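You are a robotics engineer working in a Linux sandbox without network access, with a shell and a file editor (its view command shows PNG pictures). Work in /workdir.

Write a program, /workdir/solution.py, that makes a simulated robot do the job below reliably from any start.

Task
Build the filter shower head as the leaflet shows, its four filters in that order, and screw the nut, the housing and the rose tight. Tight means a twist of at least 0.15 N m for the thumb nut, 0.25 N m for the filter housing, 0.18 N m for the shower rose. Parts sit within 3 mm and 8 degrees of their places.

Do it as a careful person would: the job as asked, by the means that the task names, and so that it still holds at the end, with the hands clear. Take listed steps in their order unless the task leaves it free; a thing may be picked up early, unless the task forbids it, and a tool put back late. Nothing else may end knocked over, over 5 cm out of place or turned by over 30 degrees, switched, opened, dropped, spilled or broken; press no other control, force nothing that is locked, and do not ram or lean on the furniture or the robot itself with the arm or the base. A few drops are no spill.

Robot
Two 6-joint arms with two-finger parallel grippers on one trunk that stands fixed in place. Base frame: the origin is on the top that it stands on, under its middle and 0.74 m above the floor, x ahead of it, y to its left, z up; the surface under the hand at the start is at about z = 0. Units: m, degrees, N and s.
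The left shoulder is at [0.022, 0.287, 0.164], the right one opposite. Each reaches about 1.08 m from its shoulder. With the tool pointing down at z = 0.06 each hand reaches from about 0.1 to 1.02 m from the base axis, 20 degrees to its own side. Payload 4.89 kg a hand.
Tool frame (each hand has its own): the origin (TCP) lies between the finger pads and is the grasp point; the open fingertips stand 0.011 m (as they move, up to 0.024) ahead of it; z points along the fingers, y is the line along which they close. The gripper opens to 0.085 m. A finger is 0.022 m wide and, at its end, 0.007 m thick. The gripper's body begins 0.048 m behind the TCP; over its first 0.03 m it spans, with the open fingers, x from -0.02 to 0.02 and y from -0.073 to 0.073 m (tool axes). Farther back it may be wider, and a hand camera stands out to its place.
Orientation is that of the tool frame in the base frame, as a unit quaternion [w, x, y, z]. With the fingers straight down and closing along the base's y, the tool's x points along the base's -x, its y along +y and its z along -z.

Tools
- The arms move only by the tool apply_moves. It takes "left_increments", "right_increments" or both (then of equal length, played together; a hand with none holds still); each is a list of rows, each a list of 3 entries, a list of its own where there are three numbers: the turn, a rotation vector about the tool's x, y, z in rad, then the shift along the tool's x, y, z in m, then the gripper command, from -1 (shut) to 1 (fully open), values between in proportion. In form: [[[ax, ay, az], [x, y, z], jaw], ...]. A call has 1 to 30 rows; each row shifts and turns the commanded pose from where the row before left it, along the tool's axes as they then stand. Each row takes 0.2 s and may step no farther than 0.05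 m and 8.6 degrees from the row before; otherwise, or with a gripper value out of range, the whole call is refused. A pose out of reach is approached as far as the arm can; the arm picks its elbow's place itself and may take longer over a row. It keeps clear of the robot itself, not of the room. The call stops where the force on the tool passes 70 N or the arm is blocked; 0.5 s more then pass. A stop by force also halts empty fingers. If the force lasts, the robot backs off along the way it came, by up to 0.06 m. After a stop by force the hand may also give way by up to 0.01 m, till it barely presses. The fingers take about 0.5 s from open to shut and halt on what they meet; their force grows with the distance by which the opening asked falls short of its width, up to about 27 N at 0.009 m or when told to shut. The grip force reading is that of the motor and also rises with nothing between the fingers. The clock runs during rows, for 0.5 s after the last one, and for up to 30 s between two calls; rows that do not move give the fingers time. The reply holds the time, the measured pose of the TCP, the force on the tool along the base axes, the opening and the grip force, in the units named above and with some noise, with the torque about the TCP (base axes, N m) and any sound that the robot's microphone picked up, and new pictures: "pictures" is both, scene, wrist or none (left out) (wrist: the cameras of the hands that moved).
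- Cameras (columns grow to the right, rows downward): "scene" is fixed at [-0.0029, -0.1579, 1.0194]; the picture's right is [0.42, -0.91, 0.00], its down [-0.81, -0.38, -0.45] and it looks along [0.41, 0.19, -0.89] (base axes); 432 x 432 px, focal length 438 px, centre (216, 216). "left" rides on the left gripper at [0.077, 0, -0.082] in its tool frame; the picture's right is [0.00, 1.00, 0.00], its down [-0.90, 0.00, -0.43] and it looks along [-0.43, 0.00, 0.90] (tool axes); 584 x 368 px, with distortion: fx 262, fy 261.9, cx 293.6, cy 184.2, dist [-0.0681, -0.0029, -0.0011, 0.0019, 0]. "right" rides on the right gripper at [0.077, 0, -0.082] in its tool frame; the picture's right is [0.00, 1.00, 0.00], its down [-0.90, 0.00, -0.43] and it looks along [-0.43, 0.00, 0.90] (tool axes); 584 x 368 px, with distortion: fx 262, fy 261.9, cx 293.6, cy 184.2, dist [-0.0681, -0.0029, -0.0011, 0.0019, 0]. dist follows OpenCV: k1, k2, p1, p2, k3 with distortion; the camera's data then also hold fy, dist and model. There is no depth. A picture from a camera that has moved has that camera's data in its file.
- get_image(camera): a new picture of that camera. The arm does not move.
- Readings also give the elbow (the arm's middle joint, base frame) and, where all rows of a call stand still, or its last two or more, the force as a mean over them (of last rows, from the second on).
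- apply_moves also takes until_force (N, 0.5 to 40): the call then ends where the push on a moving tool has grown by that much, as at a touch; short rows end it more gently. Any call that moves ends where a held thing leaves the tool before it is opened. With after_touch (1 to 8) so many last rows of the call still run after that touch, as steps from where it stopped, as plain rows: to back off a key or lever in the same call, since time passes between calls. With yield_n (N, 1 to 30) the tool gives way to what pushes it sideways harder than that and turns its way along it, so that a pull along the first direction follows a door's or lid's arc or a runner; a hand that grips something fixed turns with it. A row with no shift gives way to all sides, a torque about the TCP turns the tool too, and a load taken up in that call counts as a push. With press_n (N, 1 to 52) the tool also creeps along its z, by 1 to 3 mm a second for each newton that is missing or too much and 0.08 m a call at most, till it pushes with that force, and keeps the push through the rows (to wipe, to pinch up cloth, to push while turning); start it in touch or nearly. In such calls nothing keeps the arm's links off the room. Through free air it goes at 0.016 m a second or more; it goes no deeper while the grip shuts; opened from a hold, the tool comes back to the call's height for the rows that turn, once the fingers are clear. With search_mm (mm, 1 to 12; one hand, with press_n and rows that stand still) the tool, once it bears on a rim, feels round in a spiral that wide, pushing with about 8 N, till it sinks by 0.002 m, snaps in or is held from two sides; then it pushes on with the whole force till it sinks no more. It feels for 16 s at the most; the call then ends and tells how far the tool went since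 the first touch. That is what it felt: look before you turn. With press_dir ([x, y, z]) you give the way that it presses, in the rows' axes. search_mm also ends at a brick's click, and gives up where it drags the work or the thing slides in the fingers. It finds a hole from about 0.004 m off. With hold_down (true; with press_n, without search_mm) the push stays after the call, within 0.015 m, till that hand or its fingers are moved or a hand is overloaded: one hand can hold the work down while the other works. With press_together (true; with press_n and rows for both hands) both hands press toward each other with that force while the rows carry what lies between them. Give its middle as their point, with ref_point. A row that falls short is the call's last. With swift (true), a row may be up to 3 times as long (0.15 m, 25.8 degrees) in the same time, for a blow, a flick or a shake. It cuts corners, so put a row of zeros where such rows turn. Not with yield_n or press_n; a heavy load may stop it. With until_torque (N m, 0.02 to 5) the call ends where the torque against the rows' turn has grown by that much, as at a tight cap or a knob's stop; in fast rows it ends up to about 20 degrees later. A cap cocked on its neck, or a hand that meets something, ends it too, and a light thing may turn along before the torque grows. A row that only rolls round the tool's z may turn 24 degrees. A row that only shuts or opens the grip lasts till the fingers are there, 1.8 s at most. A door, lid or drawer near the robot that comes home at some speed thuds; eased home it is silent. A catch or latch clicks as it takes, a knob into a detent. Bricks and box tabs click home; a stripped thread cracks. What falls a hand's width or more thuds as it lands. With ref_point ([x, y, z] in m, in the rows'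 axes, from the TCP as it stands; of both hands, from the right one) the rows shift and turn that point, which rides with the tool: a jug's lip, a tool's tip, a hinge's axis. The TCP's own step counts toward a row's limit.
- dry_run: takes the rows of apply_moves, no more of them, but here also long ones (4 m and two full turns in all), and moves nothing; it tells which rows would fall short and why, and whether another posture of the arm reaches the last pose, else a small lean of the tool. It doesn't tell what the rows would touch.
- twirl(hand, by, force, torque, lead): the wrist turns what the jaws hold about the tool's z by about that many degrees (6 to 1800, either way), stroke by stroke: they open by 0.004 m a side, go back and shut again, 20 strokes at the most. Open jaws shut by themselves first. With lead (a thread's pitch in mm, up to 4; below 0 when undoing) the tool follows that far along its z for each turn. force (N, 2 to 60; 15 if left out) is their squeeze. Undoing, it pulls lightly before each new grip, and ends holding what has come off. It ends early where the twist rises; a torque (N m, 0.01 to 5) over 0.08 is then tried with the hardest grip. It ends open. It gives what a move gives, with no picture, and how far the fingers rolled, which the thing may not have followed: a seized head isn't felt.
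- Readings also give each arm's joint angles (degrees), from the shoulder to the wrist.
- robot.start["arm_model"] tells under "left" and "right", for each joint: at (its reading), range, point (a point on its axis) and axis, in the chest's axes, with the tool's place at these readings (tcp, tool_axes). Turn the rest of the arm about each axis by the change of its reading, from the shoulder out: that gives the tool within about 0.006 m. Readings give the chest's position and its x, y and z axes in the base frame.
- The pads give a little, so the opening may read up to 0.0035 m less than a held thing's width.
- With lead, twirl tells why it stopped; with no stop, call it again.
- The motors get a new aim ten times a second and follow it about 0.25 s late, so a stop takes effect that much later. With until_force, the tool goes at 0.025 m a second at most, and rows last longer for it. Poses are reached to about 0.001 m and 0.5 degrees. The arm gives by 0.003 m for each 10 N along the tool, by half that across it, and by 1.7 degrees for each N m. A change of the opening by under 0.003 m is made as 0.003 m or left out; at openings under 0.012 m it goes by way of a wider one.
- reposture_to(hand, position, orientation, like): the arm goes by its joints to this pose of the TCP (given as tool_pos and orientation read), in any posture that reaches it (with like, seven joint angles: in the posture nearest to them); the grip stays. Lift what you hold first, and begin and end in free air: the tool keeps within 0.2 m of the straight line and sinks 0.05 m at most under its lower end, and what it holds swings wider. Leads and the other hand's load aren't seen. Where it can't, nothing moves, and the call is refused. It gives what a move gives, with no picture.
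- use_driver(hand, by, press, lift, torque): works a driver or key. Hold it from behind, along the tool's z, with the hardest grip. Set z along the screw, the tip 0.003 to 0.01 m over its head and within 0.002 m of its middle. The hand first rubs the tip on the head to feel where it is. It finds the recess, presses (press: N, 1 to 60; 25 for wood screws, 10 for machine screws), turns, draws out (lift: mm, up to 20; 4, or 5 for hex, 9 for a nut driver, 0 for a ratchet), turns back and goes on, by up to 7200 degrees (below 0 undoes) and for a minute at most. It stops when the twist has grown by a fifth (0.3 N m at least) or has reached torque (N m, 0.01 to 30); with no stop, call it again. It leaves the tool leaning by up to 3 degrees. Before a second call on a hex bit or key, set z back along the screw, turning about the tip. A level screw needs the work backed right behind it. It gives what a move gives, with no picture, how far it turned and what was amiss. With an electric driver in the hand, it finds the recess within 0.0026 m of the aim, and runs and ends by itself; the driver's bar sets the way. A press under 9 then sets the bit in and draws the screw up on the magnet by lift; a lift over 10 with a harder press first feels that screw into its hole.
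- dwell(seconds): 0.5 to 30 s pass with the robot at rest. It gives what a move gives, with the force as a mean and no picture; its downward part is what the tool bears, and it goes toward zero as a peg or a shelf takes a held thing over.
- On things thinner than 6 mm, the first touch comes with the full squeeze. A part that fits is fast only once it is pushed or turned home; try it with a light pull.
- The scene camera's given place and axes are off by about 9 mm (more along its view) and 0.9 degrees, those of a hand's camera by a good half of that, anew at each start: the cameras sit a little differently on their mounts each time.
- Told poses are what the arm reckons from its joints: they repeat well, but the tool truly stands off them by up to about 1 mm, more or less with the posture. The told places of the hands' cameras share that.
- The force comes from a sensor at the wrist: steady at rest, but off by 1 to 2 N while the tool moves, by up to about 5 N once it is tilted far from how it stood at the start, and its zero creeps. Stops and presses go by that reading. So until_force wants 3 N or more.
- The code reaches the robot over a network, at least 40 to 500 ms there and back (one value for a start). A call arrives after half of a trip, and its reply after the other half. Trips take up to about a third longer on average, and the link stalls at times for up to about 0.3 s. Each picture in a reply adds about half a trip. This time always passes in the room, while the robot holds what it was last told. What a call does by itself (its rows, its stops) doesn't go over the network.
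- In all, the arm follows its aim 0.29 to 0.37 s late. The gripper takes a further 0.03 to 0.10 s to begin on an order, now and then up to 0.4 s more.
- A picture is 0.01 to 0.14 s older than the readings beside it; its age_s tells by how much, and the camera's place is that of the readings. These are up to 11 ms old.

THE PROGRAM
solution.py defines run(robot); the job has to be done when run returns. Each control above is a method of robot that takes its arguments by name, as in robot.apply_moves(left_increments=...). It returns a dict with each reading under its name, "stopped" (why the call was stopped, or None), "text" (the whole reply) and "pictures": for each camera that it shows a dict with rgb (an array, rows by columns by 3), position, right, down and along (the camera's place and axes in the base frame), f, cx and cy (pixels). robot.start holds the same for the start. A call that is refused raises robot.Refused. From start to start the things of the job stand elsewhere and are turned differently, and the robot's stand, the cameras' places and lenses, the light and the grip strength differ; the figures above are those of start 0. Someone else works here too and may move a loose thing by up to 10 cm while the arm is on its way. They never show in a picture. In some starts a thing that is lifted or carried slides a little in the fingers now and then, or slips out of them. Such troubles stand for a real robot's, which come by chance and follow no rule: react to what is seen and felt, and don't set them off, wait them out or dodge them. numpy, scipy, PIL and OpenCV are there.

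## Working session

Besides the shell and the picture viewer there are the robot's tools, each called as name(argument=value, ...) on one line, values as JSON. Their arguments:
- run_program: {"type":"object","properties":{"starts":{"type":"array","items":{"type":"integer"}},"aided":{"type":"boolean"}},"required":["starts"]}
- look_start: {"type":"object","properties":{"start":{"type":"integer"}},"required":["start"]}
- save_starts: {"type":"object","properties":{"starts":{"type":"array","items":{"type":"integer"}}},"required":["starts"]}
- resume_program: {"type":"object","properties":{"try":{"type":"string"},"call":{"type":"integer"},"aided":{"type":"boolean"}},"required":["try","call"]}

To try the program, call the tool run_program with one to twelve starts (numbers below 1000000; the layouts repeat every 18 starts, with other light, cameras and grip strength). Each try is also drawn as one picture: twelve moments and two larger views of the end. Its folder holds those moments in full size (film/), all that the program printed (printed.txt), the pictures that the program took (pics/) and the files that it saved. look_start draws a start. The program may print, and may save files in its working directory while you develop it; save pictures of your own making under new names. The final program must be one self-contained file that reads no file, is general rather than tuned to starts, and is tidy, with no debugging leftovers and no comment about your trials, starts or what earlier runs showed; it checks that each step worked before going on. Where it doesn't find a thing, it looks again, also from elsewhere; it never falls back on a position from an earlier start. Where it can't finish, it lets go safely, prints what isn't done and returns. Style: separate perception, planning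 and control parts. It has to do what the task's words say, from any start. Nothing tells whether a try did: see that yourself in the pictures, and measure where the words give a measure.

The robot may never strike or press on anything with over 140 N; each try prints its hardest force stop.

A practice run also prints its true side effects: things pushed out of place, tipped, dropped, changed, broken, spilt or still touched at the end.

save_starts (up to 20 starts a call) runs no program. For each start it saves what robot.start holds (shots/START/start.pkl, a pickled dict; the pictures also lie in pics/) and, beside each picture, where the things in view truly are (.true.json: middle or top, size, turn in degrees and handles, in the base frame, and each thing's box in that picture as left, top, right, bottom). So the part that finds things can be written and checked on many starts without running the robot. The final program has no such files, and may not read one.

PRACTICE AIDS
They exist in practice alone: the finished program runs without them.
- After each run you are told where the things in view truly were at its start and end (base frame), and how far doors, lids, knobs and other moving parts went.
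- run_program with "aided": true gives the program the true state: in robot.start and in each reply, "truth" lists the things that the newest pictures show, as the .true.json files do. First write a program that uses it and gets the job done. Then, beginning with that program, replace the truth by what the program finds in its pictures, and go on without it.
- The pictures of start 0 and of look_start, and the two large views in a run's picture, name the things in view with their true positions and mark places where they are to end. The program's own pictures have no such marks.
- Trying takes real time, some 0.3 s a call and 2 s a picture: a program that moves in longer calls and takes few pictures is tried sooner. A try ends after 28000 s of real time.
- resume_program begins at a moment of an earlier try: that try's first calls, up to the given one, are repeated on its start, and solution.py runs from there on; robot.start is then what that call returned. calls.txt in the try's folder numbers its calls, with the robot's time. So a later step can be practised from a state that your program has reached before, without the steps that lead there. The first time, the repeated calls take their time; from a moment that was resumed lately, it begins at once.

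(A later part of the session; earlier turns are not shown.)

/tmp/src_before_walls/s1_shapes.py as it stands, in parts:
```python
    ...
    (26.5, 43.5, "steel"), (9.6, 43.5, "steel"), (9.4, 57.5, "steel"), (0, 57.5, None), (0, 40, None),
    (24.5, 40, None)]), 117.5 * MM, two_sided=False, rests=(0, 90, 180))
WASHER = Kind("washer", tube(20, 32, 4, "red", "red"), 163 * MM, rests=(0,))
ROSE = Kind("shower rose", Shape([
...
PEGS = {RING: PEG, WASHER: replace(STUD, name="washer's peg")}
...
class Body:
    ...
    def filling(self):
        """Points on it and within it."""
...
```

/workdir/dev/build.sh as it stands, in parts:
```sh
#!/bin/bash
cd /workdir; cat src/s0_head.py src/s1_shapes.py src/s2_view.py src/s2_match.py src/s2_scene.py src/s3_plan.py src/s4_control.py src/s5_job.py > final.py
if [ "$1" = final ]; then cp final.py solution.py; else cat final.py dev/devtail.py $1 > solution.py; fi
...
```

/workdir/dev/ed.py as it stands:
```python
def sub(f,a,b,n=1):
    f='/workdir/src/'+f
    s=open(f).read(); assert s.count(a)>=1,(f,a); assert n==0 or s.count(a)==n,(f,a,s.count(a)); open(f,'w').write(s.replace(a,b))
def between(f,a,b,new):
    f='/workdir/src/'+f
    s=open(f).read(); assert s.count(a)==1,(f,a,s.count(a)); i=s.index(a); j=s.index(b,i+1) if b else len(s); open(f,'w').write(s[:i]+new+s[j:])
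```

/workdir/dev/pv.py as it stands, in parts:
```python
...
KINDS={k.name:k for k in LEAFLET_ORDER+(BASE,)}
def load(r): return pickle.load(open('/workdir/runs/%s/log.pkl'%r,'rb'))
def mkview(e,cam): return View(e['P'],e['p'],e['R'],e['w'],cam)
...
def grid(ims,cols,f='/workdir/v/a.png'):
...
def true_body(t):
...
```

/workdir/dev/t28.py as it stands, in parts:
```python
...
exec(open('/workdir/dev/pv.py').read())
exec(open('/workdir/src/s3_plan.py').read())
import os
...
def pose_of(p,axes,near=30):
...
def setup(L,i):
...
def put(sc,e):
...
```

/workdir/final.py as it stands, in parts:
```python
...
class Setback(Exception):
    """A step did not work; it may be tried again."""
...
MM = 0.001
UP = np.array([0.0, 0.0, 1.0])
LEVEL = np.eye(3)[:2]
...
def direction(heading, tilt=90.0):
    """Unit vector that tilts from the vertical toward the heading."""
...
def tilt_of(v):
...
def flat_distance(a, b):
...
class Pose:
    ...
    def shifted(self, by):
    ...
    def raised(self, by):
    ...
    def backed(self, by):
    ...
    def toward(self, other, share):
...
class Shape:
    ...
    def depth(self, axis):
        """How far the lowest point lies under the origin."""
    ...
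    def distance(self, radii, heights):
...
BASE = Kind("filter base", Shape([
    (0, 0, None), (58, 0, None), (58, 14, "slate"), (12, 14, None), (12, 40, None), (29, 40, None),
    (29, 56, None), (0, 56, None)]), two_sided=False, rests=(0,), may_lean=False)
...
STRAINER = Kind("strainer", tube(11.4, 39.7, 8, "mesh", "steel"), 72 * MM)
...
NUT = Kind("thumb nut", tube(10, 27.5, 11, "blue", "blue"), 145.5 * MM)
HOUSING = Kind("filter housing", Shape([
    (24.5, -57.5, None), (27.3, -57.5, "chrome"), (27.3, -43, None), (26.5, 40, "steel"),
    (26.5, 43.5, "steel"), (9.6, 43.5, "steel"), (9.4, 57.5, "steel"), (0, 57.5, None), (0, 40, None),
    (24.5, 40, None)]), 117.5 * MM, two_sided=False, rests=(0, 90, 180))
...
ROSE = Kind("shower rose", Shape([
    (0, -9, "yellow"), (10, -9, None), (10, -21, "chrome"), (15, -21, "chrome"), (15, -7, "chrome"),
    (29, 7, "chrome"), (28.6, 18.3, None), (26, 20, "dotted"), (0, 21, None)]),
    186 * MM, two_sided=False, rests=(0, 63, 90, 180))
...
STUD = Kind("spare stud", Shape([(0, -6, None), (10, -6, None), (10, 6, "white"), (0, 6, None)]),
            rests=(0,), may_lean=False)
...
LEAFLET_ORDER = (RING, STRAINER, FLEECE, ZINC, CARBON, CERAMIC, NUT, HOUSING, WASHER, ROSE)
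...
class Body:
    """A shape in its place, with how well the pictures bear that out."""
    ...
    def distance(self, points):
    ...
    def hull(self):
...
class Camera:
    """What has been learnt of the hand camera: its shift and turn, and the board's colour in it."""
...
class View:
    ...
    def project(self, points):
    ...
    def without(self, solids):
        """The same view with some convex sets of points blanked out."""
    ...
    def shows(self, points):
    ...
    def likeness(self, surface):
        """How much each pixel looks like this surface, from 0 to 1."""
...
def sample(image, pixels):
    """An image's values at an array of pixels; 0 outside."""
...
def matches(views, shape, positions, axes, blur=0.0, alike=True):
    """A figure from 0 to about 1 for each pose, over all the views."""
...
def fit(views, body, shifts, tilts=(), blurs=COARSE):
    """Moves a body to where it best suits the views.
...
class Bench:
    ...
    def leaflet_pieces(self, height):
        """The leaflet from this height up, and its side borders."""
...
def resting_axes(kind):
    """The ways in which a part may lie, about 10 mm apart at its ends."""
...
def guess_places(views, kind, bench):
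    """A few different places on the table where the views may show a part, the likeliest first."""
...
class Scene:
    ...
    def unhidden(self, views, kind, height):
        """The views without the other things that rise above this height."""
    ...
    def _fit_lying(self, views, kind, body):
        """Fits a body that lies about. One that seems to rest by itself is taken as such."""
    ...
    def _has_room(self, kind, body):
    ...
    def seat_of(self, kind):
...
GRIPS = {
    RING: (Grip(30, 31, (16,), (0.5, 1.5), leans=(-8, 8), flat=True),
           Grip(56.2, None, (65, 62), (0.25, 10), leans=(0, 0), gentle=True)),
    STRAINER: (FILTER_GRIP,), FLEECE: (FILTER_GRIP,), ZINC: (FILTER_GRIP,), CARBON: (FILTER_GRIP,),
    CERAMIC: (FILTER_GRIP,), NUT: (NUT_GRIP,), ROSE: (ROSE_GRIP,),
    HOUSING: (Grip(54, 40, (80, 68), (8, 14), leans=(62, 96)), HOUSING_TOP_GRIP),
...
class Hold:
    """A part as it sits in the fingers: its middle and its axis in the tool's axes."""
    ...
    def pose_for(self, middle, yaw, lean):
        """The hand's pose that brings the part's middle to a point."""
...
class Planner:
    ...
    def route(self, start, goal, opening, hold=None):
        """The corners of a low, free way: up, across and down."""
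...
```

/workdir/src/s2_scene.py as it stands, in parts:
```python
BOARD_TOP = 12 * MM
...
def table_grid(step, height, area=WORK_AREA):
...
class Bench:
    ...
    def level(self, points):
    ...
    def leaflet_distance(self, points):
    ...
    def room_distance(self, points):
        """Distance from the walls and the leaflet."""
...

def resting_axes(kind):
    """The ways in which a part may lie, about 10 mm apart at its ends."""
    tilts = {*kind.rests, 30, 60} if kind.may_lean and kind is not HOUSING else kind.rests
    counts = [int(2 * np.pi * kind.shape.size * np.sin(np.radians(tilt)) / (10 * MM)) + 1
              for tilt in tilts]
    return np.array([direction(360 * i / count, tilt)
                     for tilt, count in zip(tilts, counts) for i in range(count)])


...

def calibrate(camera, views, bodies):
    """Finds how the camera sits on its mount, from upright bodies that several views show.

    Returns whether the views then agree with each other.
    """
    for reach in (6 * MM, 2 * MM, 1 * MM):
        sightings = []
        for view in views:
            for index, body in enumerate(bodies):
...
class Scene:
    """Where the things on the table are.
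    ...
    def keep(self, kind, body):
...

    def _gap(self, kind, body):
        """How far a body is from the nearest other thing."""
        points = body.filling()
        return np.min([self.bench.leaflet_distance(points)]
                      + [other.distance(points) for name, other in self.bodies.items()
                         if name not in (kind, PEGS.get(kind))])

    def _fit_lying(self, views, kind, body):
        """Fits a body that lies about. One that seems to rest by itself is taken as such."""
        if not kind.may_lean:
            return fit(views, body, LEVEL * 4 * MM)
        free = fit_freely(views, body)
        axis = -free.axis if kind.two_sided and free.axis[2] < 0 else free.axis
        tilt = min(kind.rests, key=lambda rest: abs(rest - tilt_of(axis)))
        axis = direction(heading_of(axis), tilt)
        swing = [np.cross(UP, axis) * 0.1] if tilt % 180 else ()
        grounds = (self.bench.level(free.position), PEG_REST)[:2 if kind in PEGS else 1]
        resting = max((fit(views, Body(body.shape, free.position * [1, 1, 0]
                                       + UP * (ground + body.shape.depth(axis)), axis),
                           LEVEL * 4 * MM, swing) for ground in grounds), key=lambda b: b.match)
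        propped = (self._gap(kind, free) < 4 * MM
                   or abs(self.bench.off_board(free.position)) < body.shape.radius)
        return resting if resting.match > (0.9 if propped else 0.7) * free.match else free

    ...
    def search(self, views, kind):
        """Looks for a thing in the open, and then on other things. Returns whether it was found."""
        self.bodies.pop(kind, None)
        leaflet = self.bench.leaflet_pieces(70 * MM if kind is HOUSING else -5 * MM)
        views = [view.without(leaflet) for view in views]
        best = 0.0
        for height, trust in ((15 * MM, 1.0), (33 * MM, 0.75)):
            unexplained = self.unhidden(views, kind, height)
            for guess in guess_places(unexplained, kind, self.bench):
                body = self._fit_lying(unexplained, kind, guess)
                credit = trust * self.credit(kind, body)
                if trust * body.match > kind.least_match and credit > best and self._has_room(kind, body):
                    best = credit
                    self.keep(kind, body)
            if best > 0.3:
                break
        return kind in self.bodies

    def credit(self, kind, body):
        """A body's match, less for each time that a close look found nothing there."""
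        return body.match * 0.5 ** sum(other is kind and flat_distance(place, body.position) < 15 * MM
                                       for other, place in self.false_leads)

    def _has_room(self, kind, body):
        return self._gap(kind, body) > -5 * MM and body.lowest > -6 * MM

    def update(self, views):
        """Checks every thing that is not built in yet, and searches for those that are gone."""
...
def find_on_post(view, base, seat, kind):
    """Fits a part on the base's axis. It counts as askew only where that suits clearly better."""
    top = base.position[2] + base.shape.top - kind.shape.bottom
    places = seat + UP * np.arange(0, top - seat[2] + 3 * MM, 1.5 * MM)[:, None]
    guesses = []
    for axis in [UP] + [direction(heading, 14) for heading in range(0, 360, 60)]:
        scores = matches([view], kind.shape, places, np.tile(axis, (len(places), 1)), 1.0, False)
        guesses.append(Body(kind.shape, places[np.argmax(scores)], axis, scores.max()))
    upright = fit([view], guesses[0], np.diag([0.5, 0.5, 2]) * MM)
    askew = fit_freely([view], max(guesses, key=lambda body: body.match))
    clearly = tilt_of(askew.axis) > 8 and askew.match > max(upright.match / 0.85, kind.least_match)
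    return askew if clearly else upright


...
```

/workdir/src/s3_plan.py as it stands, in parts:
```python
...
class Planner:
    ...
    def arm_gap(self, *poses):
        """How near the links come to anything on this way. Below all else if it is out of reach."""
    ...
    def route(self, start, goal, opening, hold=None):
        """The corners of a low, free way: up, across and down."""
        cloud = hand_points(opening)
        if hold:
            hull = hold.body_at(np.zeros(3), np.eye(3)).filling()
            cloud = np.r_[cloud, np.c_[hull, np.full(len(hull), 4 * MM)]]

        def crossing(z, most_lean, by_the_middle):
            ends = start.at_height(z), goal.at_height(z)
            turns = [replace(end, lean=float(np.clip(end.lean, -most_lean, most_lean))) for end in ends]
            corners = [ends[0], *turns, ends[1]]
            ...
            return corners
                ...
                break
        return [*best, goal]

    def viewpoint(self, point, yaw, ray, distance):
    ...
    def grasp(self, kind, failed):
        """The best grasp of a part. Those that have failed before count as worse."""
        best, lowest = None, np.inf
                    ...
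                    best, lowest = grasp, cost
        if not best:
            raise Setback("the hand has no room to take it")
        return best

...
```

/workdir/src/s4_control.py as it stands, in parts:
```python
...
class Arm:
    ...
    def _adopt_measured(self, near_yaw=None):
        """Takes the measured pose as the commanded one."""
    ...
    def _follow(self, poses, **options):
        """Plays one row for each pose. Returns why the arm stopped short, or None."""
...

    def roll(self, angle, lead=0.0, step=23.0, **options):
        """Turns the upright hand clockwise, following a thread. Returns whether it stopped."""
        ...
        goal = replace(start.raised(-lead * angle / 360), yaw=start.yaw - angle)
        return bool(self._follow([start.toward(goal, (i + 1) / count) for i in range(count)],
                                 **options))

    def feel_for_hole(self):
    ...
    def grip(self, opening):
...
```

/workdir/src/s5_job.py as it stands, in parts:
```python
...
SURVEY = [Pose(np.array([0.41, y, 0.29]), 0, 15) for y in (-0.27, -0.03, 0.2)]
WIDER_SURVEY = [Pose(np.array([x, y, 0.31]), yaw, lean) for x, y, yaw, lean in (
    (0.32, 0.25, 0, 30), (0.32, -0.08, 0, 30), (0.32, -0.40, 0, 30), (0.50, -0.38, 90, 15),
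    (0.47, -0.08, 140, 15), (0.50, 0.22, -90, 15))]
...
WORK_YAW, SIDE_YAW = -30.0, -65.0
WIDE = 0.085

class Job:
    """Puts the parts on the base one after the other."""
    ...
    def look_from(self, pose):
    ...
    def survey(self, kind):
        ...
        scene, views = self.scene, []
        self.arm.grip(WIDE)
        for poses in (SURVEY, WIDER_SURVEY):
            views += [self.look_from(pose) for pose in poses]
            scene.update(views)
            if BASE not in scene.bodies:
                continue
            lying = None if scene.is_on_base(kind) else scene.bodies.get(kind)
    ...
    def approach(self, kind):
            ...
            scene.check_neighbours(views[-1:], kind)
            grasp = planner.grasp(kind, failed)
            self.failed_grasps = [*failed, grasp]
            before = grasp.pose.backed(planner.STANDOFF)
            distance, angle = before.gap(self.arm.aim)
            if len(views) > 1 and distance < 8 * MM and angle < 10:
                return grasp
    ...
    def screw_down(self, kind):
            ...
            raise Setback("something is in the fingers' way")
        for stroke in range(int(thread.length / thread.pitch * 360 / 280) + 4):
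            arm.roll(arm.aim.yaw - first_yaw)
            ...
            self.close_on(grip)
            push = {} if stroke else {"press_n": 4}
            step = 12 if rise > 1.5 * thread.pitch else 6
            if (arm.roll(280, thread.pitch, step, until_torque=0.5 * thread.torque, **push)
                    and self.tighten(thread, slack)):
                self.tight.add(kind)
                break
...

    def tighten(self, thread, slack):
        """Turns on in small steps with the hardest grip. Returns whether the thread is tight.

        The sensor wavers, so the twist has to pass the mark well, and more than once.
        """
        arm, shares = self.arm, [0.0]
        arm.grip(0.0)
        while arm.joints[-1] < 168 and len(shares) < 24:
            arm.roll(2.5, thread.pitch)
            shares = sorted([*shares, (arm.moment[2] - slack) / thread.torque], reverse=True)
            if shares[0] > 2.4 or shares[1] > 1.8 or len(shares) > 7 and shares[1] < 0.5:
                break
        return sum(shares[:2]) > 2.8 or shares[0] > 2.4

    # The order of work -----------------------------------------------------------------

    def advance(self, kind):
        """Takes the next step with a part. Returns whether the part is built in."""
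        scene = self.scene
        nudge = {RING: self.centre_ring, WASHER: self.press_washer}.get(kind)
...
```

```bash
cd /workdir && cut -c1-220 runs/043*/trace.txt
```

```text
  inspect L0 [325.2 -65.6 134.3] t0 m0.44 T[325.0 -63.0 135.0] t0 base [324.4 -66.0 12.0] t0 m0.38 T[325.0 -63.0 88.0] t0
    twist 0.020 yaw195.6 z172.8 F[-0.5 -0.2  0.9]
   stroke 0 False rise 4.8 [324.8 -65.3 171.4] [324.4 -66.0 172.7] [0.4 2.6 5.9] [-0.06  0.12  0.06] 7.4s
    twist 0.000 yaw195.6 z172.9 F[-0.6  0.2  1.2]
   stroke 1 False rise 3.3 [324.8 -65.2 171.6] [325.4 -66.1 171.1] [0.9 3.8 3.5] [-0.26  0.11  0.07] 6.8s
    twist 0.020 yaw195.6 z170.0 F[ 0.4 -0.8  0. ]
   stroke 2 False rise 1.7 [324.9 -66.1 168.7] [324.2 -64.9 169.6] [ 0.3 -0.4  4.5] [-0.1   0.41  0.06] 16.6s
    twist 0.010 yaw195.6 z168.1 F[-0.5  0.6  0.7]
    stop#34 {'until_torque': 0.125, 'press_n': 5} stopped in row 13 (right hand): the torque grew by the amount asked; t [324.9 -65.6 167.1] [-1.0, 0.4, 1.5] [0.13, -0.1, -0.46] {}
   stroke 3 True rise 0.2 [324.9 -65.6 167.1] [324.9 -65.6 167.1] [-1.   0.4  1.5] [ 0.13 -0.1  -0.46] 13.2s
    preload [324.9 -65.4 166.9] [-5.1 -3.4 24. ] [-0.09  0.18 -0.3 ]
     step [325.0 -65.6 165.1] [-5.1 -4.8 19.9] [0.04 0.02 0.52]
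     step [325.2 -65.7 165.0] [-3.  -3.8 18.4] [-0.2   0.19  0.77]
     step [325.2 -65.9 164.0] [-3.4 -3.2 16. ] [-0.14  0.14  0.61]
     step [325.5 -66.2 162.8] [-3.2 -2.9 13.9] [-0.12  0.09  0.57]
     step [325.3 -66.3 162.2] [-4.1 -3.1 12.1] [-0.01 -0.09  0.58]
     step [325.5 -66.3 161.9] [-2.7 -2.3 10.6] [-0.06  0.06  0.56]
     step [325.4 -66.3 161.4] [-2.6 -2.1 10.8] [-0.04  0.06  0.47]
     step [325.2 -66.2 160.9] [-2.1 -1.6  8.6] [-0.04  0.    0.43]
     step [325.0 -66.0 160.6] [-1.3 -1.3  8.6] [0.01 0.09 0.34]
     step [324.9 -65.9 160.4] [-1.5 -1.2  8.4] [-0.06  0.07  0.51]
     step [324.8 -65.1 160.2] [-0.6  0.9  6.1] [-0.11  0.    0.84]
     step [325.0 -64.4 160.2] [-2.7  4.4  4.1] [-0.06 -0.29  0.67]
     step [325.1 -65.3 160.0] [-0.1  1.7  4.7] [-0.11 -0.03  0.84]
     step [325.1 -65.4 159.8] [0.1 1.  5.5] [0.06 0.   0.71]
     step [325.1 -65.3 159.6] [-1.5 -1.3  5.2] [ 0.06 -0.04  0.66]
     step [325.1 -65.3 159.3] [0.6 2.7 2.4] [ 0.03 -0.06  0.57]
     step [325.1 -65.7 159.1] [ 0.  -0.2  3.6] [-0.05  0.09  0.49]
     step [325.1 -65.6 159.0] [-0.3  0.6  2.9] [-0.1   0.02  0.43]
     step [325.2 -64.2 159.3] [1.2 2.7 2.5] [ 0.09 -0.02  0.43]
     step [325.1 -65.0 159.3] [1.2 2.6 3.5] [-0.01  0.09  0.6 ]
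     step [325.1 -65.9 159.2] [0.7 1.1 3.9] [-0.06  0.03  0.86]
     step [325.2 -66.0 158.9] [0.6 0.1 2. ] [-0.11 -0.14  0.79]
     step [325.2 -66.0 158.7] [-0.1  0.   2.4] [-0.1  -0.26  0.69]
     step [325.1 -65.9 158.7] [-1.  -1.   4.5] [-0.04  0.12  0.49]
  inspect L1 [326.5 -68.4 127.7] t0 m0.41 T[325.0 -66.0 129.0] t0 base [325.5 -67.8 12.0] t0 m0.39 T[325.0 -66.0 88.0] t0
{'name': 'filter base', 'centre': [0.325, -0.066, 0.088], 'size': [0.116, 0.116, 0.152], 'yaw': -140.0, 'tilt': 0, 'foot_top_z': [0.012, 0.164]}
```

```bash
cd /workdir && python3 - <<'E'
exec(open('dev/ed.py').read())
between('s5_job.py','''            push = {} if stroke''','''                self.tight.add(kind)''','''            step = 12 if rise > 1.5 * thread.pitch else 6
            if (arm.roll(280, thread.pitch, step, until_torque=0.5 * thread.torque, press_n=5)
                    and self.tighten(thread, slack)):
''')
sub('s5_job.py','for stroke in range(int(thread','for _ in range(int(thread')
between('s5_job.py','    def tighten(self','    # The order of work','''    def tighten(self, thread, slack):
        """Turns on in small steps with the hardest grip. Returns whether the thread is tight.

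        The hand bears down so that the base stays put. The sensor wavers, so the twist has to
        pass the mark well, and more than once unless it does so by far.
        """
        arm, excesses = self.arm, [-thread.torque] * 2
        arm.grip(0.0)
        arm.push(-UP * 3 * MM)
        while arm.joints[-1] < 168 and len(excesses) < 20:
            arm.roll(2.5, thread.pitch)
            excesses = sorted([*excesses, arm.moment[2] - slack - thread.torque], reverse=True)
            if excesses[0] > 0.22 or excesses[1] > 0.13:
                return True
            if len(excesses) > 8 and excesses[1] < -thread.torque / 2:
                break
        return excesses[1] > 0.06

''')
sub('s4_control.py','''    def roll(self, angle''','''    def push(self, by):
        """Aims a little way into what the hand bears on; the arm's give turns that into a force."""
        self._follow([self.aim.shifted(by / 2), self.aim.shifted(by)])

    def roll(self, angle''')
sub('s4_control.py','''        return bool(self._follow([start.toward(goal, (i + 1) / count) for i in range(count)],
                                 **options))
''','''        stopped = self._follow([start.toward(goal, (i + 1) / count) for i in range(count)], **options)
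        if "press_n" in options:
            self._adopt_measured()
        return bool(stopped)
''')
E
cat > dev/t31.py <<'E'
exec(open('/workdir/dev/pv.py').read())
L=load('041_start304'); cam=Camera(); mkview(L[0],cam); cam.mount=L[-1]['mount']
V=[mkview(L[i],cam) for i in (0,1,2,19)]
ims=[]
for v in V: ims.append(((v.rgb[:,:,::-1]/255)**0.8*255).astype(np.uint8))
grid(ims,2)
t=L[1]['truth']['strainer']; b=true_body(t)
for vs in ([V[0]],[V[1]],[V[2]],V[:3]): print(fit(vs,b,LEVEL*2*MM).match)
E
python3 dev/t31.py
```

```text
0.45992211733489385
0.7205856317426581
0.531024151803511
0.5652836234148633
```

View /workdir/v/a.png

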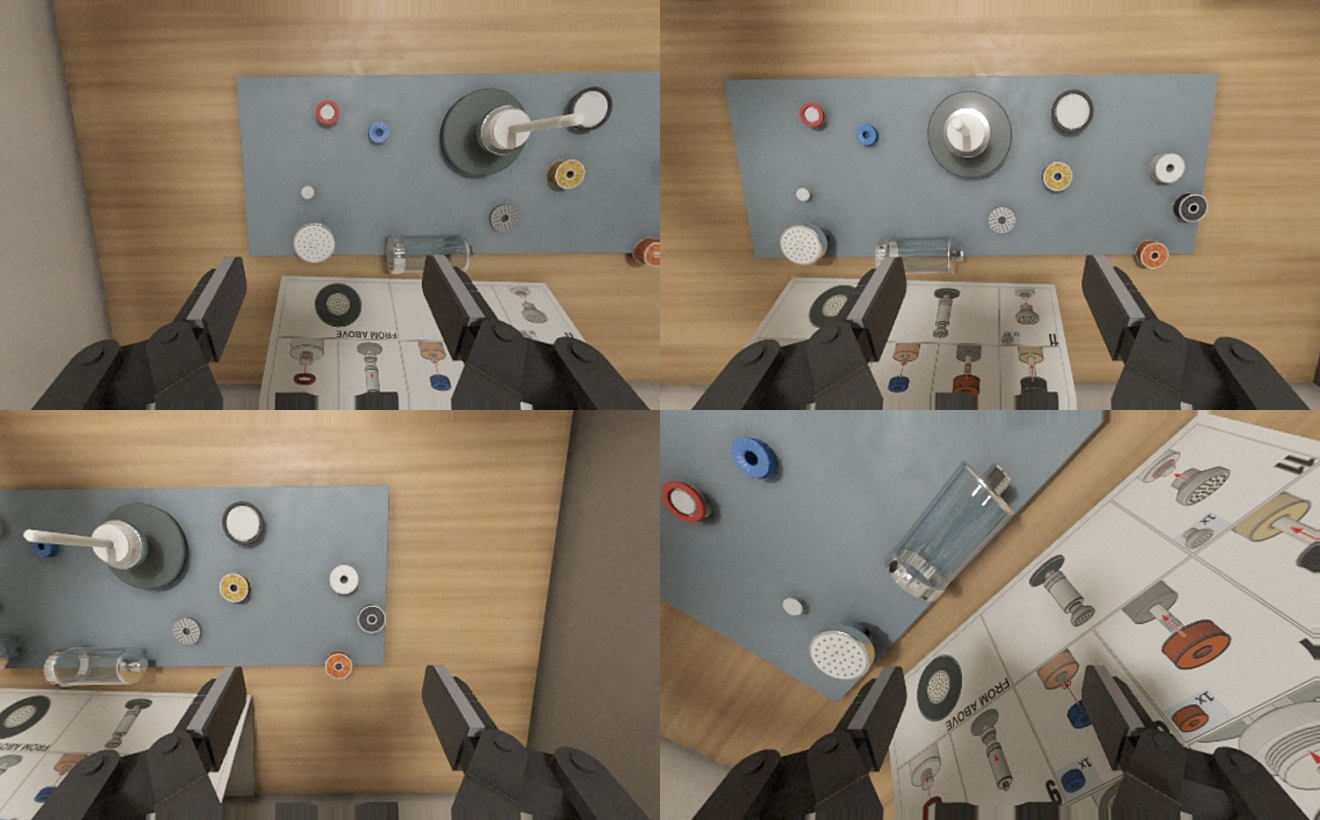

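```bash
cd /workdir && cat > dev/t32.py <<'E'
exec(open('/workdir/dev/t28.py').read().split("if __name__")[0])
L=load('041_start304'); sc,pl=setup(L,10); cam=sc.camera
V=[mkview(L[i],cam) for i in range(3)]
for k in (STRAINER,STUD,ROSE,HOUSING): sc.bodies.pop(k,None)
views=[v.without(sc.bench.leaflet_pieces(-5*MM)) for v in V]
un=sc.unhidden(views,STRAINER,15*MM)
for g in guess_places(un,STRAINER,sc.bench):
    b=sc._fit_lying(un,STRAINER,g); print(g.position*1000,round(tilt_of(g.axis)),round(g.match,2),'->',b.position*1000,round(tilt_of(b.axis)),round(b.match,2),sc._has_room(STRAINER,b))
b=true_body(L[1]['truth']['strainer'])
for v in un: print(matches([v],STRAINER.shape,b.position[None],UP[None],1.4,False))
print(len(resting_axes(STRAINER)))
E
python3 dev/t32.py; sed -n 1,60p dev/t13.py
```

```text
[ 524.   -152.     19.19] 60 0.62 -> [ 523.72 -150.58   25.74] 65 0.37 True
[ 528.   -184.     19.19] 60 0.62 -> [ 527.74 -183.1    19.05] 66 0.24 True
[ 528.   -176.     19.19] 60 0.61 -> [ 527.06 -167.34   19.41] 65 0.29 True
[ 524.   -164.     19.19] 60 0.6 -> [ 525.48 -150.19   21.86] 65 0.36 True
[ 528.   -192.     19.19] 60 0.59 -> [ 526.45 -184.31   21.75] 66 0.24 True
[ 524.   -144.     19.19] 60 0.59 -> [ 523.64 -135.4    25.3 ] 65 0.4 True
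[ 528.   -200.     19.19] 60 0.53 -> [ 533.38 -202.99    6.66] 66 0.2 False
[ 524.   -136.     19.19] 60 0.52 -> [ 523.34 -135.28   25.72] 65 0.4 True
[0.35]
[0.53]
[0.46]
33
exec(open('/workdir/dev/pv.py').read())
import json,faulthandler,resource; faulthandler.dump_traceback_later(100,exit=True)
S=Scene(); V=[]
CA=np.array([[0,1,0],[-0.902,0,-0.4315],[-0.4315,0,0.902]]).T
for f in sorted(glob.glob('/workdir/runs/032_start254/pics/*_right.json'))[1:]:
    P=json.load(open(f)); P['rgb']=cv2.imread(f[:-4]+'png')[:,:,::-1]
    R=np.array([P[n] for n in ('right','down','along')]).T@CA.T
    V.append(View(P,np.array(P['position'])-R@CAMERA_PLACE,R,0.085,S.camera))
views=V[:3]; S.bench=Bench.seen_in(views); print(S.bench)
nearest=next(v for v in views[1:]+views[:1] if S.search([v],BASE))
for k in S.SEARCH_ORDER[1:8]: S.search([nearest],k)
marks=[b for b in S.bodies.values() if tilt_of(b.axis)<0.1]; t0=time.time()
print(calibrate(S.camera,V,marks),S.camera.mount*1000,time.time()-t0)
S.bodies.clear()
f=S.search
def sp(v,k):
    t0=time.time(); r=f(v,k); print(k.name,r,'%.1f s'%(time.time()-t0),resource.getrusage(0).ru_maxrss//1024,'MB',S.bodies[k].position if r else '',flush=True); return r
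S.search=sp; S.update(views)
```

```bash
cd /workdir && python3 - <<'E'
exec(open('dev/ed.py').read())
between('s2_scene.py','def resting_axes','def calibrate','''def axes_at(shape, tilt):
    """The ways in which a shape may lie at this tilt, about 10 mm apart at its ends."""
    count = int(2 * np.pi * shape.size * np.sin(np.radians(tilt)) / (10 * MM)) + 1
    return np.array([direction(360 * i / count, tilt) for i in range(count)])


def guess_places(views, kind, bench):
    """Different places where the views may show a part: a few for each tilt at which it may lie."""
    shape = kind.shape
    grid = table_grid(4 * MM, BOARD_TOP + min(shape.radius, -shape.bottom)).reshape(-1, 3)
    grid = grid[bench.room_distance(grid * [1, 1, 0]) > 5 * MM]
    feet = []
    for view in views:
        hints = sum(view.likeness(surface) for surface in shape.surfaces)
        hints = ((cv2.blur(hints, (5, 5)) > 0.45) * view.clear).astype(np.uint8)
        gaps = sample(cv2.distanceTransform(1 - hints, cv2.DIST_L2, 3), view.project(grid))
        gaps *= (grid - view.position) @ view.axes[:, 2] / view.focal
        seeds = grid[(gaps < 0.8 * min(shape.size, 65 * MM)) & view.shows(grid)]
        feet.append(seeds * [1, 1, 0] + UP * bench.level(seeds)[:, None])

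    def rated(views, positions, axes):
        return np.concatenate([matches(views, shape, positions[i:i + 5000], axes[i:i + 5000], 1.4, False)
                               for i in range(0, len(positions), 5000)] + [[]])

    def differ(a, b):
        cosine = abs(a.axis @ b.axis) if kind.two_sided else a.axis @ b.axis
        return np.linalg.norm(a.position - b.position) > 0.5 * shape.size or cosine < 0.7

    guesses = []
    for tilt in sorted({*kind.rests, 30, 60} if kind.may_lean and kind is not HOUSING else kind.rests):
        ways, shortlist = axes_at(shape, tilt), []
        for view, seeds in zip(views, feet):
            positions = (seeds + UP * shape.depth(ways)[:, None, None]).reshape(-1, 3)
            axes = np.repeat(ways, len(seeds), axis=0)
            shortlist.append(np.c_[positions, axes][np.argsort(-rated([view], positions, axes))[:200]])
        positions, axes = np.hsplit(np.concatenate(shortlist), 2)
        chosen = []
        for i in np.argsort(-rated(views, positions, axes)):
            guess = Body(shape, positions[i], axes[i])
            if len(chosen) < (4 if tilt in kind.rests else 2) and all(differ(guess, c) for c in chosen):
                chosen.append(guess)
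        guesses += chosen
    return guesses


''')
sub('s2_scene.py','''        return np.min([self.bench.leaflet_distance(points)]''','''        return np.min([self.bench.room_distance(points)]''')
between('s2_scene.py','    def credit(self','    def _has_room','''    def credit(self, kind, body):
        """A body's match; less if it is not stood flat, and for each time that it came to nothing."""
        letdowns = sum(other is kind and flat_distance(place, body.position) < 15 * MM
                       for other, place in self.false_leads)
        lies_as_usual = kind is HOUSING or tilt_of(body.axis) < 0.1
        return body.match * 0.5 ** letdowns * (1.0 if lies_as_usual else 0.8)

''')
sub('s2_scene.py','''    clearly = tilt_of(askew.axis) > 8 and askew.match > max(upright.match / 0.85, kind.least_match)
    return askew if clearly else upright
''','''    possible = tilt_of(askew.axis) > 8 and base.distance(askew.hull()).min() > -5 * MM
    return askew if possible and askew.match > max(upright.match / 0.85, kind.least_match) else upright
''')
sub('s5_job.py','''        self.arm.grip(WIDE)
        for poses in (SURVEY, WIDER_SURVEY):
            views += [self.look_from(pose) for pose in poses]
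            scene.update(views)
''','''        self.arm.grip(WIDE)
        for poses in (SURVEY, WIDER_SURVEY):
            views += [self.look_from(pose) for pose in poses]
            scene.bodies.pop(kind, None)
            scene.update(views)
''')
sub('s3_plan.py','''        return [*best, goal]
''','''        if widest < min(0.0, self.arm_gap(start)) - 2 * MM:
            raise Setback("the arm has no free way")
        return [*best, goal]
''')
E
cat > dev/t33.py <<'E'
# survey robustness over all logged starts
exec(open('/workdir/dev/pv.py').read())
import os
from multiprocessing import Pool
def one(r):
    L=load(r); sc=Scene(); cam=sc.camera; mkview(L[0],cam); cam.mount=L[-1]['mount']
    V=[mkview(L[i],cam) for i in range(3)]; T={}
    for e in L[:10]: T.update(e['truth'])
    cands={}
    cr=sc.credit
    def credit(k,b):
        c=cr(k,b)
        if sc._has_room(k,b): cands.setdefault(k,[]).append((c,b))
        return c
    sc.credit=credit; t0=time.time(); sc.update(V); out=[]
    for k in LEAFLET_ORDER+(BASE,):
        if k.name not in T: continue
        c=np.array(T[k.name]['centre']); b=sc.bodies.get(k)
        if not b: out.append('%s MISSING'%k.name); continue
        err=flat_distance(b.position,c)*1000
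        false=max([(x,tuple(np.round(bb.position*1000)),round(tilt_of(bb.axis))) for x,bb in cands[k] if flat_distance(bb.position,c)>0.03]+[(0,)])
        if err>4 or false[0]>0.7*cr(k,b): out.append('%s err%.0f c%.2f false%s'%(k.name,err,cr(k,b),(round(false[0],2),)+false[1:]))
    return '%s %.0fs %s'%(r,time.time()-t0,' | '.join(out))
rs=[r for r in sorted(os.listdir('/workdir/runs')) if r[:3] in sys.argv[1:] and os.path.exists('/workdir/runs/%s/log.pkl'%r)]
with Pool(2) as p:
    for l in p.imap(one,rs): print(l.replace('np.float64',''),flush=True)
E
OMP_NUM_THREADS=1 python3 dev/t33.py 032 035 040 041
```

```text
032_start252 24s 
032_start253 25s 
032_start256 24s 
032_start257 23s 
032_start258 21s 
035_start272 29s 
035_start273 29s shower rose err1 c0.22 false(0.18, ((478.0), (-91.0), (23.0)), 69)
035_start277 22s 
035_start278 23s 
035_start279 22s 
035_start283 22s 
040_start291 30s shower rose err2 c0.21 false(0.2, ((478.0), (-92.0), (24.0)), 69)
040_start296 23s 
040_start297 23s 
040_start298 22s 
040_start299 22s 
040_start301 23s 
041_start294 21s 
041_start300 23s strainer err99 c0.48 false(0.48, ((493.0), (-237.0), (32.0)), 70)
041_start302 22s 
041_start303 22s strainer err1 c0.47 false(0.45, ((599.0), (-632.0), (20.0)), 47)
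041_start304 22s 
041_start305 30s 
```

```bash
cd /workdir && python3 - <<'E'
exec(open('dev/ed.py').read())
sub('s2_scene.py','''    """Different places where the views may show a part: a few for each tilt at which it may lie."""''','''    """Yields, for each tilt at which a part may lie, a few places where the views may show it."""''')
sub('s2_scene.py','''    guesses = []
    for tilt in sorted({*kind.rests, 30, 60} if kind.may_lean and kind is not HOUSING else kind.rests):
''','''    for tilt in kind.rests + ((30, 60) if kind.may_lean and kind is not HOUSING else ()):
''')
sub('s2_scene.py','''        guesses += chosen
    return guesses
''','''        yield chosen
''')
between('s2_scene.py','            for guess in guess_places(unexplained','            if best > 0.3','''            for guesses in guess_places(unexplained, kind, self.bench):
                for body in (self._fit_lying(unexplained, kind, guess) for guess in guesses):
                    credit = trust * self.credit(kind, body)
                    if (trust * body.match > kind.least_match and credit > best
                            and self._has_room(kind, body)):
                        best = credit
                        self.keep(kind, body)
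                if best > 0.4:
                    break
''')
between('s2_scene.py','    def credit(self','    def _has_room','''    def credit(self, kind, body):
        """A body's match; less for each time that it came to nothing there, and where it leans.

        A thin thing on its edge counts least, as any two straight lines look like it.
        """
        letdowns = sum(other is kind and flat_distance(place, body.position) < 15 * MM
                       for other, place in self.false_leads)
        tilt, belief = tilt_of(np.abs(body.axis)), 1.0
        if kind.two_sided and tilt > 0.1:
            belief = 0.5 if tilt > 45 and kind.shape.top < 5 * MM else 0.8
        return body.match * belief * 0.5 ** letdowns

''')
between('s2_scene.py','    def _gap(self','    def _fit_lying','''    def _gap(self, kind, body):
        """How far a body is from the nearest other thing."""
        points = body.filling()
        return min([self.bench.room_distance(points).min()]
                   + [min(other.distance(points).min(), body.distance(other.filling()).min())
                      for name, other in self.bodies.items() if name not in (kind, PEGS.get(kind))])

''')
sub('s1_shapes.py','rests=(0, 90, 180))\nWASHER','rests=(90, 0, 180))\nWASHER')
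sub('s5_job.py','''            grasp = planner.grasp(kind, failed)
''','''            grasp = planner.grasp(kind, failed)
            if not grasp:
                scene.false_leads.append((kind, scene.bodies[kind].position))
                raise Setback("the hand has no room to take it")
''')
sub('s3_plan.py','''        if not best:
            raise Setback("the hand has no room to take it")
''','')
sub('s3_plan.py','''        """The best grasp of a part. Those that have failed before count as worse."""''','''        """The best grasp of a part, or None. Those that have failed before count as worse."""''')
E
OMP_NUM_THREADS=1 python3 dev/t33.py 032 035 040 041
```

```text
032_start252 11s 
032_start253 11s 
032_start256 10s 
032_start257 8s 
032_start258 9s 
035_start272 16s 
035_start273 22s 
035_start277 9s 
035_start278 10s 
035_start279 8s 
035_start283 11s 
040_start291 22s 
040_start296 10s 
040_start297 9s 
040_start298 9s 
040_start299 11s 
040_start301 9s 
041_start294 9s 
041_start300 9s 
041_start302 9s 
041_start303 8s 
041_start304 9s 
041_start305 19s 
```

```bash
cd /workdir && cat > dev/t34.py <<'E'
exec(open('/workdir/dev/t28.py').read().split("if __name__")[0])
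exec(open('/workdir/src/s5_job.py').read().split('class Job')[0])
for r in ('040_start291','040_start297','040_start298'):
    L=load(r); sc,pl=setup(L,12); print(r)
    ps=SURVEY+WIDER_SURVEY+SURVEY[:1]
    print([('%.0f'%(1000*pl.arm_gap(a,*pl.route(a,b,0.085))),len(pl.route(a,b,0.085))) for a,b in zip(ps,ps[1:])])
    e=[e for e in L if e['hold'] and e['hold'][0]=='filter housing'][-1]; put(sc,e)
    h=Hold(HOUSING,GRIPS[HOUSING][0],*e['hold'][1:]); start=pose_of(e['p'],e['R'])
    for dx,dy in ((0,0),(0.1,0),(-0.1,0),(0,0.1),(0,-0.1),(-0.07,-0.07)):
      for lean in (h.lean,70):
        seat=sc.seat_of(HOUSING)+[dx,dy,0]; se=h.pose_for(seat,SIDE_YAW,lean); en=se.raised(0.12)
        print((dx,dy,round(lean)),'%.0f'%(1000*pl.arm_gap(start,*pl.route(start,en,0.054,h))),'%.0f'%(1000*pl.arm_gap(en,se,se.backed(0.07))),end=' | ')
    print()
E
python3 dev/t34.py
```

```text
040_start291
[('149', 5), ('154', 5), ('154', 5), ('162', 5), ('67', 5), ('67', 5), ('123', 5), ('107', 5), ('139', 5)]
(0, 0, 90) 100 42 | (0, 0, 70) 100 104 | (0.1, 0, 90) 86 16 | (0.1, 0, 70) 100 69 | (-0.1, 0, 90) 81 46 | (-0.1, 0, 70) 80 100 | (0, 0.1, 90) 100 22 | (0, 0.1, 70) 100 31 | (0, -0.1, 90) 48 -8 | (0, -0.1, 70) 73 24 | (-0.07, -0.07, 90) 76 22 | (-0.07, -0.07, 70) 100 54 | 
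040_start297
[('153', 5), ('118', 5), ('118', 5), ('134', 5), ('71', 5), ('71', 5), ('127', 5), ('71', 5), ('103', 5)]
(0, 0, 90) 79 25 | (0, 0, 70) 79 105 | (0.1, 0, 90) 79 6 | (0.1, 0, 70) 79 79 | (-0.1, 0, 90) 54 52 | (-0.1, 0, 70) 54 95 | (0, 0.1, 90) 79 19 | (0, 0.1, 70) 79 26 | (0, -0.1, 90) 54 0 | (0, -0.1, 70) 79 33 | (-0.07, -0.07, 90) 79 32 | (-0.07, -0.07, 70) 79 65 | 
040_start298
[('101', 5), ('118', 5), ('118', 5), ('114', 5), ('19', 5), ('19', 5), ('75', 5), ('71', 5), ('103', 5)]
(0, 0, 90) 35 26 | (0, 0, 70) 35 93 | (0.1, 0, 90) 35 18 | (0.1, 0, 70) 35 80 | (-0.1, 0, 90) 35 41 | (-0.1, 0, 70) 35 59 | Traceback (most recent call last):
  File "/workdir/dev/t34.py", line 12, in <module>
    print((dx,dy,round(lean)),'%.0f'%(1000*pl.arm_gap(start,*pl.route(start,en,0.054,h))),'%.0f'%(1000*pl.arm_gap(en,se,se.backed(0.07))),end=' | ')
                                                             ~~~~~~~~^^^^^^^^^^^^^^^^^^
  File "<string>", line 245, in route
Setback: the arm has no free way
```

```bash
cd /workdir && cat > dev/t35.py <<'E'
exec(open('/workdir/dev/t28.py').read().split("if __name__")[0])
exec(open('/workdir/src/s5_job.py').read().split('class Job')[0])
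for r in ('040_start291','040_start298'):
    L=load(r); sc,pl=setup(L,12); print(r)
    e=[e for e in L if e['hold'] and e['hold'][0]=='filter housing'][-1]; put(sc,e); B=sc.bodies[BASE]
    h=Hold(HOUSING,GRIPS[HOUSING][0],*e['hold'][1:]); start=pose_of(e['p'],e['R'])
    sv=pl.chain._solve; Q=[]
    def spy(p,j):
        r=sv(p,j); Q.append(r[0]); return r
    pl.chain._solve=spy
    for dx,dy in ((0,0),(0.1,0),(-0.1,0),(0,0.1),(0,-0.1)):
      sc.bodies[BASE]=replace(B,position=B.position+[dx,dy,0]); print((dx,dy),end=' ')
      for yaw in (-35,-50,-65,-80,-95,-110,-125):
        se=h.pose_for(sc.seat_of(HOUSING),yaw,h.lean); en=se.raised(0.12); g=pl.arm_gap(en,se,se.backed(0.07))
        print(yaw,'g%.0f'%(1000*g),None if Q[-1] is None else 'q4 %.0f q5 %.0f'%(Q[-1][3],Q[-1][4]),end=' | ')
      print()
E
python3 dev/t35.py
```

```text
040_start291
(0, 0) -35 g-38 q4 44 q5 51 | -50 g17 q4 50 q5 43 | -65 g42 q4 56 q5 35 | -80 g42 q4 62 q5 28 | -95 g-1000 None | -110 g-1000 q4 274 q5 15 | -125 g-1000 q4 280 q5 43 | 
(0.1, 0) -35 g-80 q4 34 q5 52 | -50 g-32 q4 42 q5 42 | -65 g16 q4 49 q5 33 | -80 g47 q4 55 q5 23 | -95 g-1000 None | -110 g-1000 q4 260 q5 17 | -125 g-1000 q4 265 q5 39 | 
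(-0.1, 0) -35 g44 q4 52 q5 50 | -50 g58 q4 58 q5 44 | -65 g46 q4 63 q5 39 | -80 g58 q4 66 q5 37 | -95 g-1000 None | -110 g-1000 None | -125 g-1000 q4 302 q5 57 | 
(0, 0.1) -35 g-38 q4 41 q5 41 | -50 g13 q4 48 q5 31 | -65 g68 q4 55 q5 21 | -80 g-1000 None | -95 g-1000 q4 258 q5 21 | -110 g-1000 q4 263 q5 43 | -125 g-1000 q4 263 q5 71 | 
(0, -0.1) -35 g10 q4 46 q5 62 | -50 g28 q4 51 q5 55 | -65 g-8 q4 57 q5 50 | -80 g-19 q4 62 q5 45 | -95 g2 q4 66 q5 44 | -110 g-1000 q4 64 q5 39 | -125 g-1000 None | 
040_start298
(0, 0) -35 g-25 q4 47 q5 44 | -50 g25 q4 53 q5 36 | -65 g26 q4 59 q5 27 | -80 g-1000 None | -95 g-1000 q4 267 q5 12 | -110 g-1000 q4 273 q5 35 | -125 g-1000 q4 274 q5 67 | 
(0.1, 0) -35 g-83 q4 38 q5 46 | -50 g-38 q4 45 q5 37 | -65 g18 q4 52 q5 27 | -80 g-1000 None | -95 g-1000 q4 256 q5 10 | -110 g-1000 q4 262 q5 29 | -125 g-1000 q4 265 q5 55 | 
(-0.1, 0) -35 g57 q4 54 q5 42 | -50 g27 q4 59 q5 35 | -65 g41 q4 64 q5 28 | -80 g-1000 None | -95 g-1000 q4 282 q5 19 | -110 g-1000 q4 285 q5 51 | -125 g-1000 q4 276 q5 92 | 
(0, 0.1) -35 g-25 q4 42 q5 34 | -50 g25 q4 49 q5 23 | -65 g-1000 None | -80 g-1000 q4 252 q5 14 | -95 g-1000 q4 257 q5 34 | -110 g-1000 q4 260 q5 58 | -125 g-1000 q4 259 q5 86 | 
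(0, -0.1) -35 g-1 q4 50 q5 56 | -50 g27 q4 55 q5 50 | -65 g-6 q4 60 q5 44 | -80 g-18 q4 65 q5 41 | -95 g9 q4 66 q5 43 | -110 g-1000 q4 39 q5 14 | -125 g-1000 None | 
```

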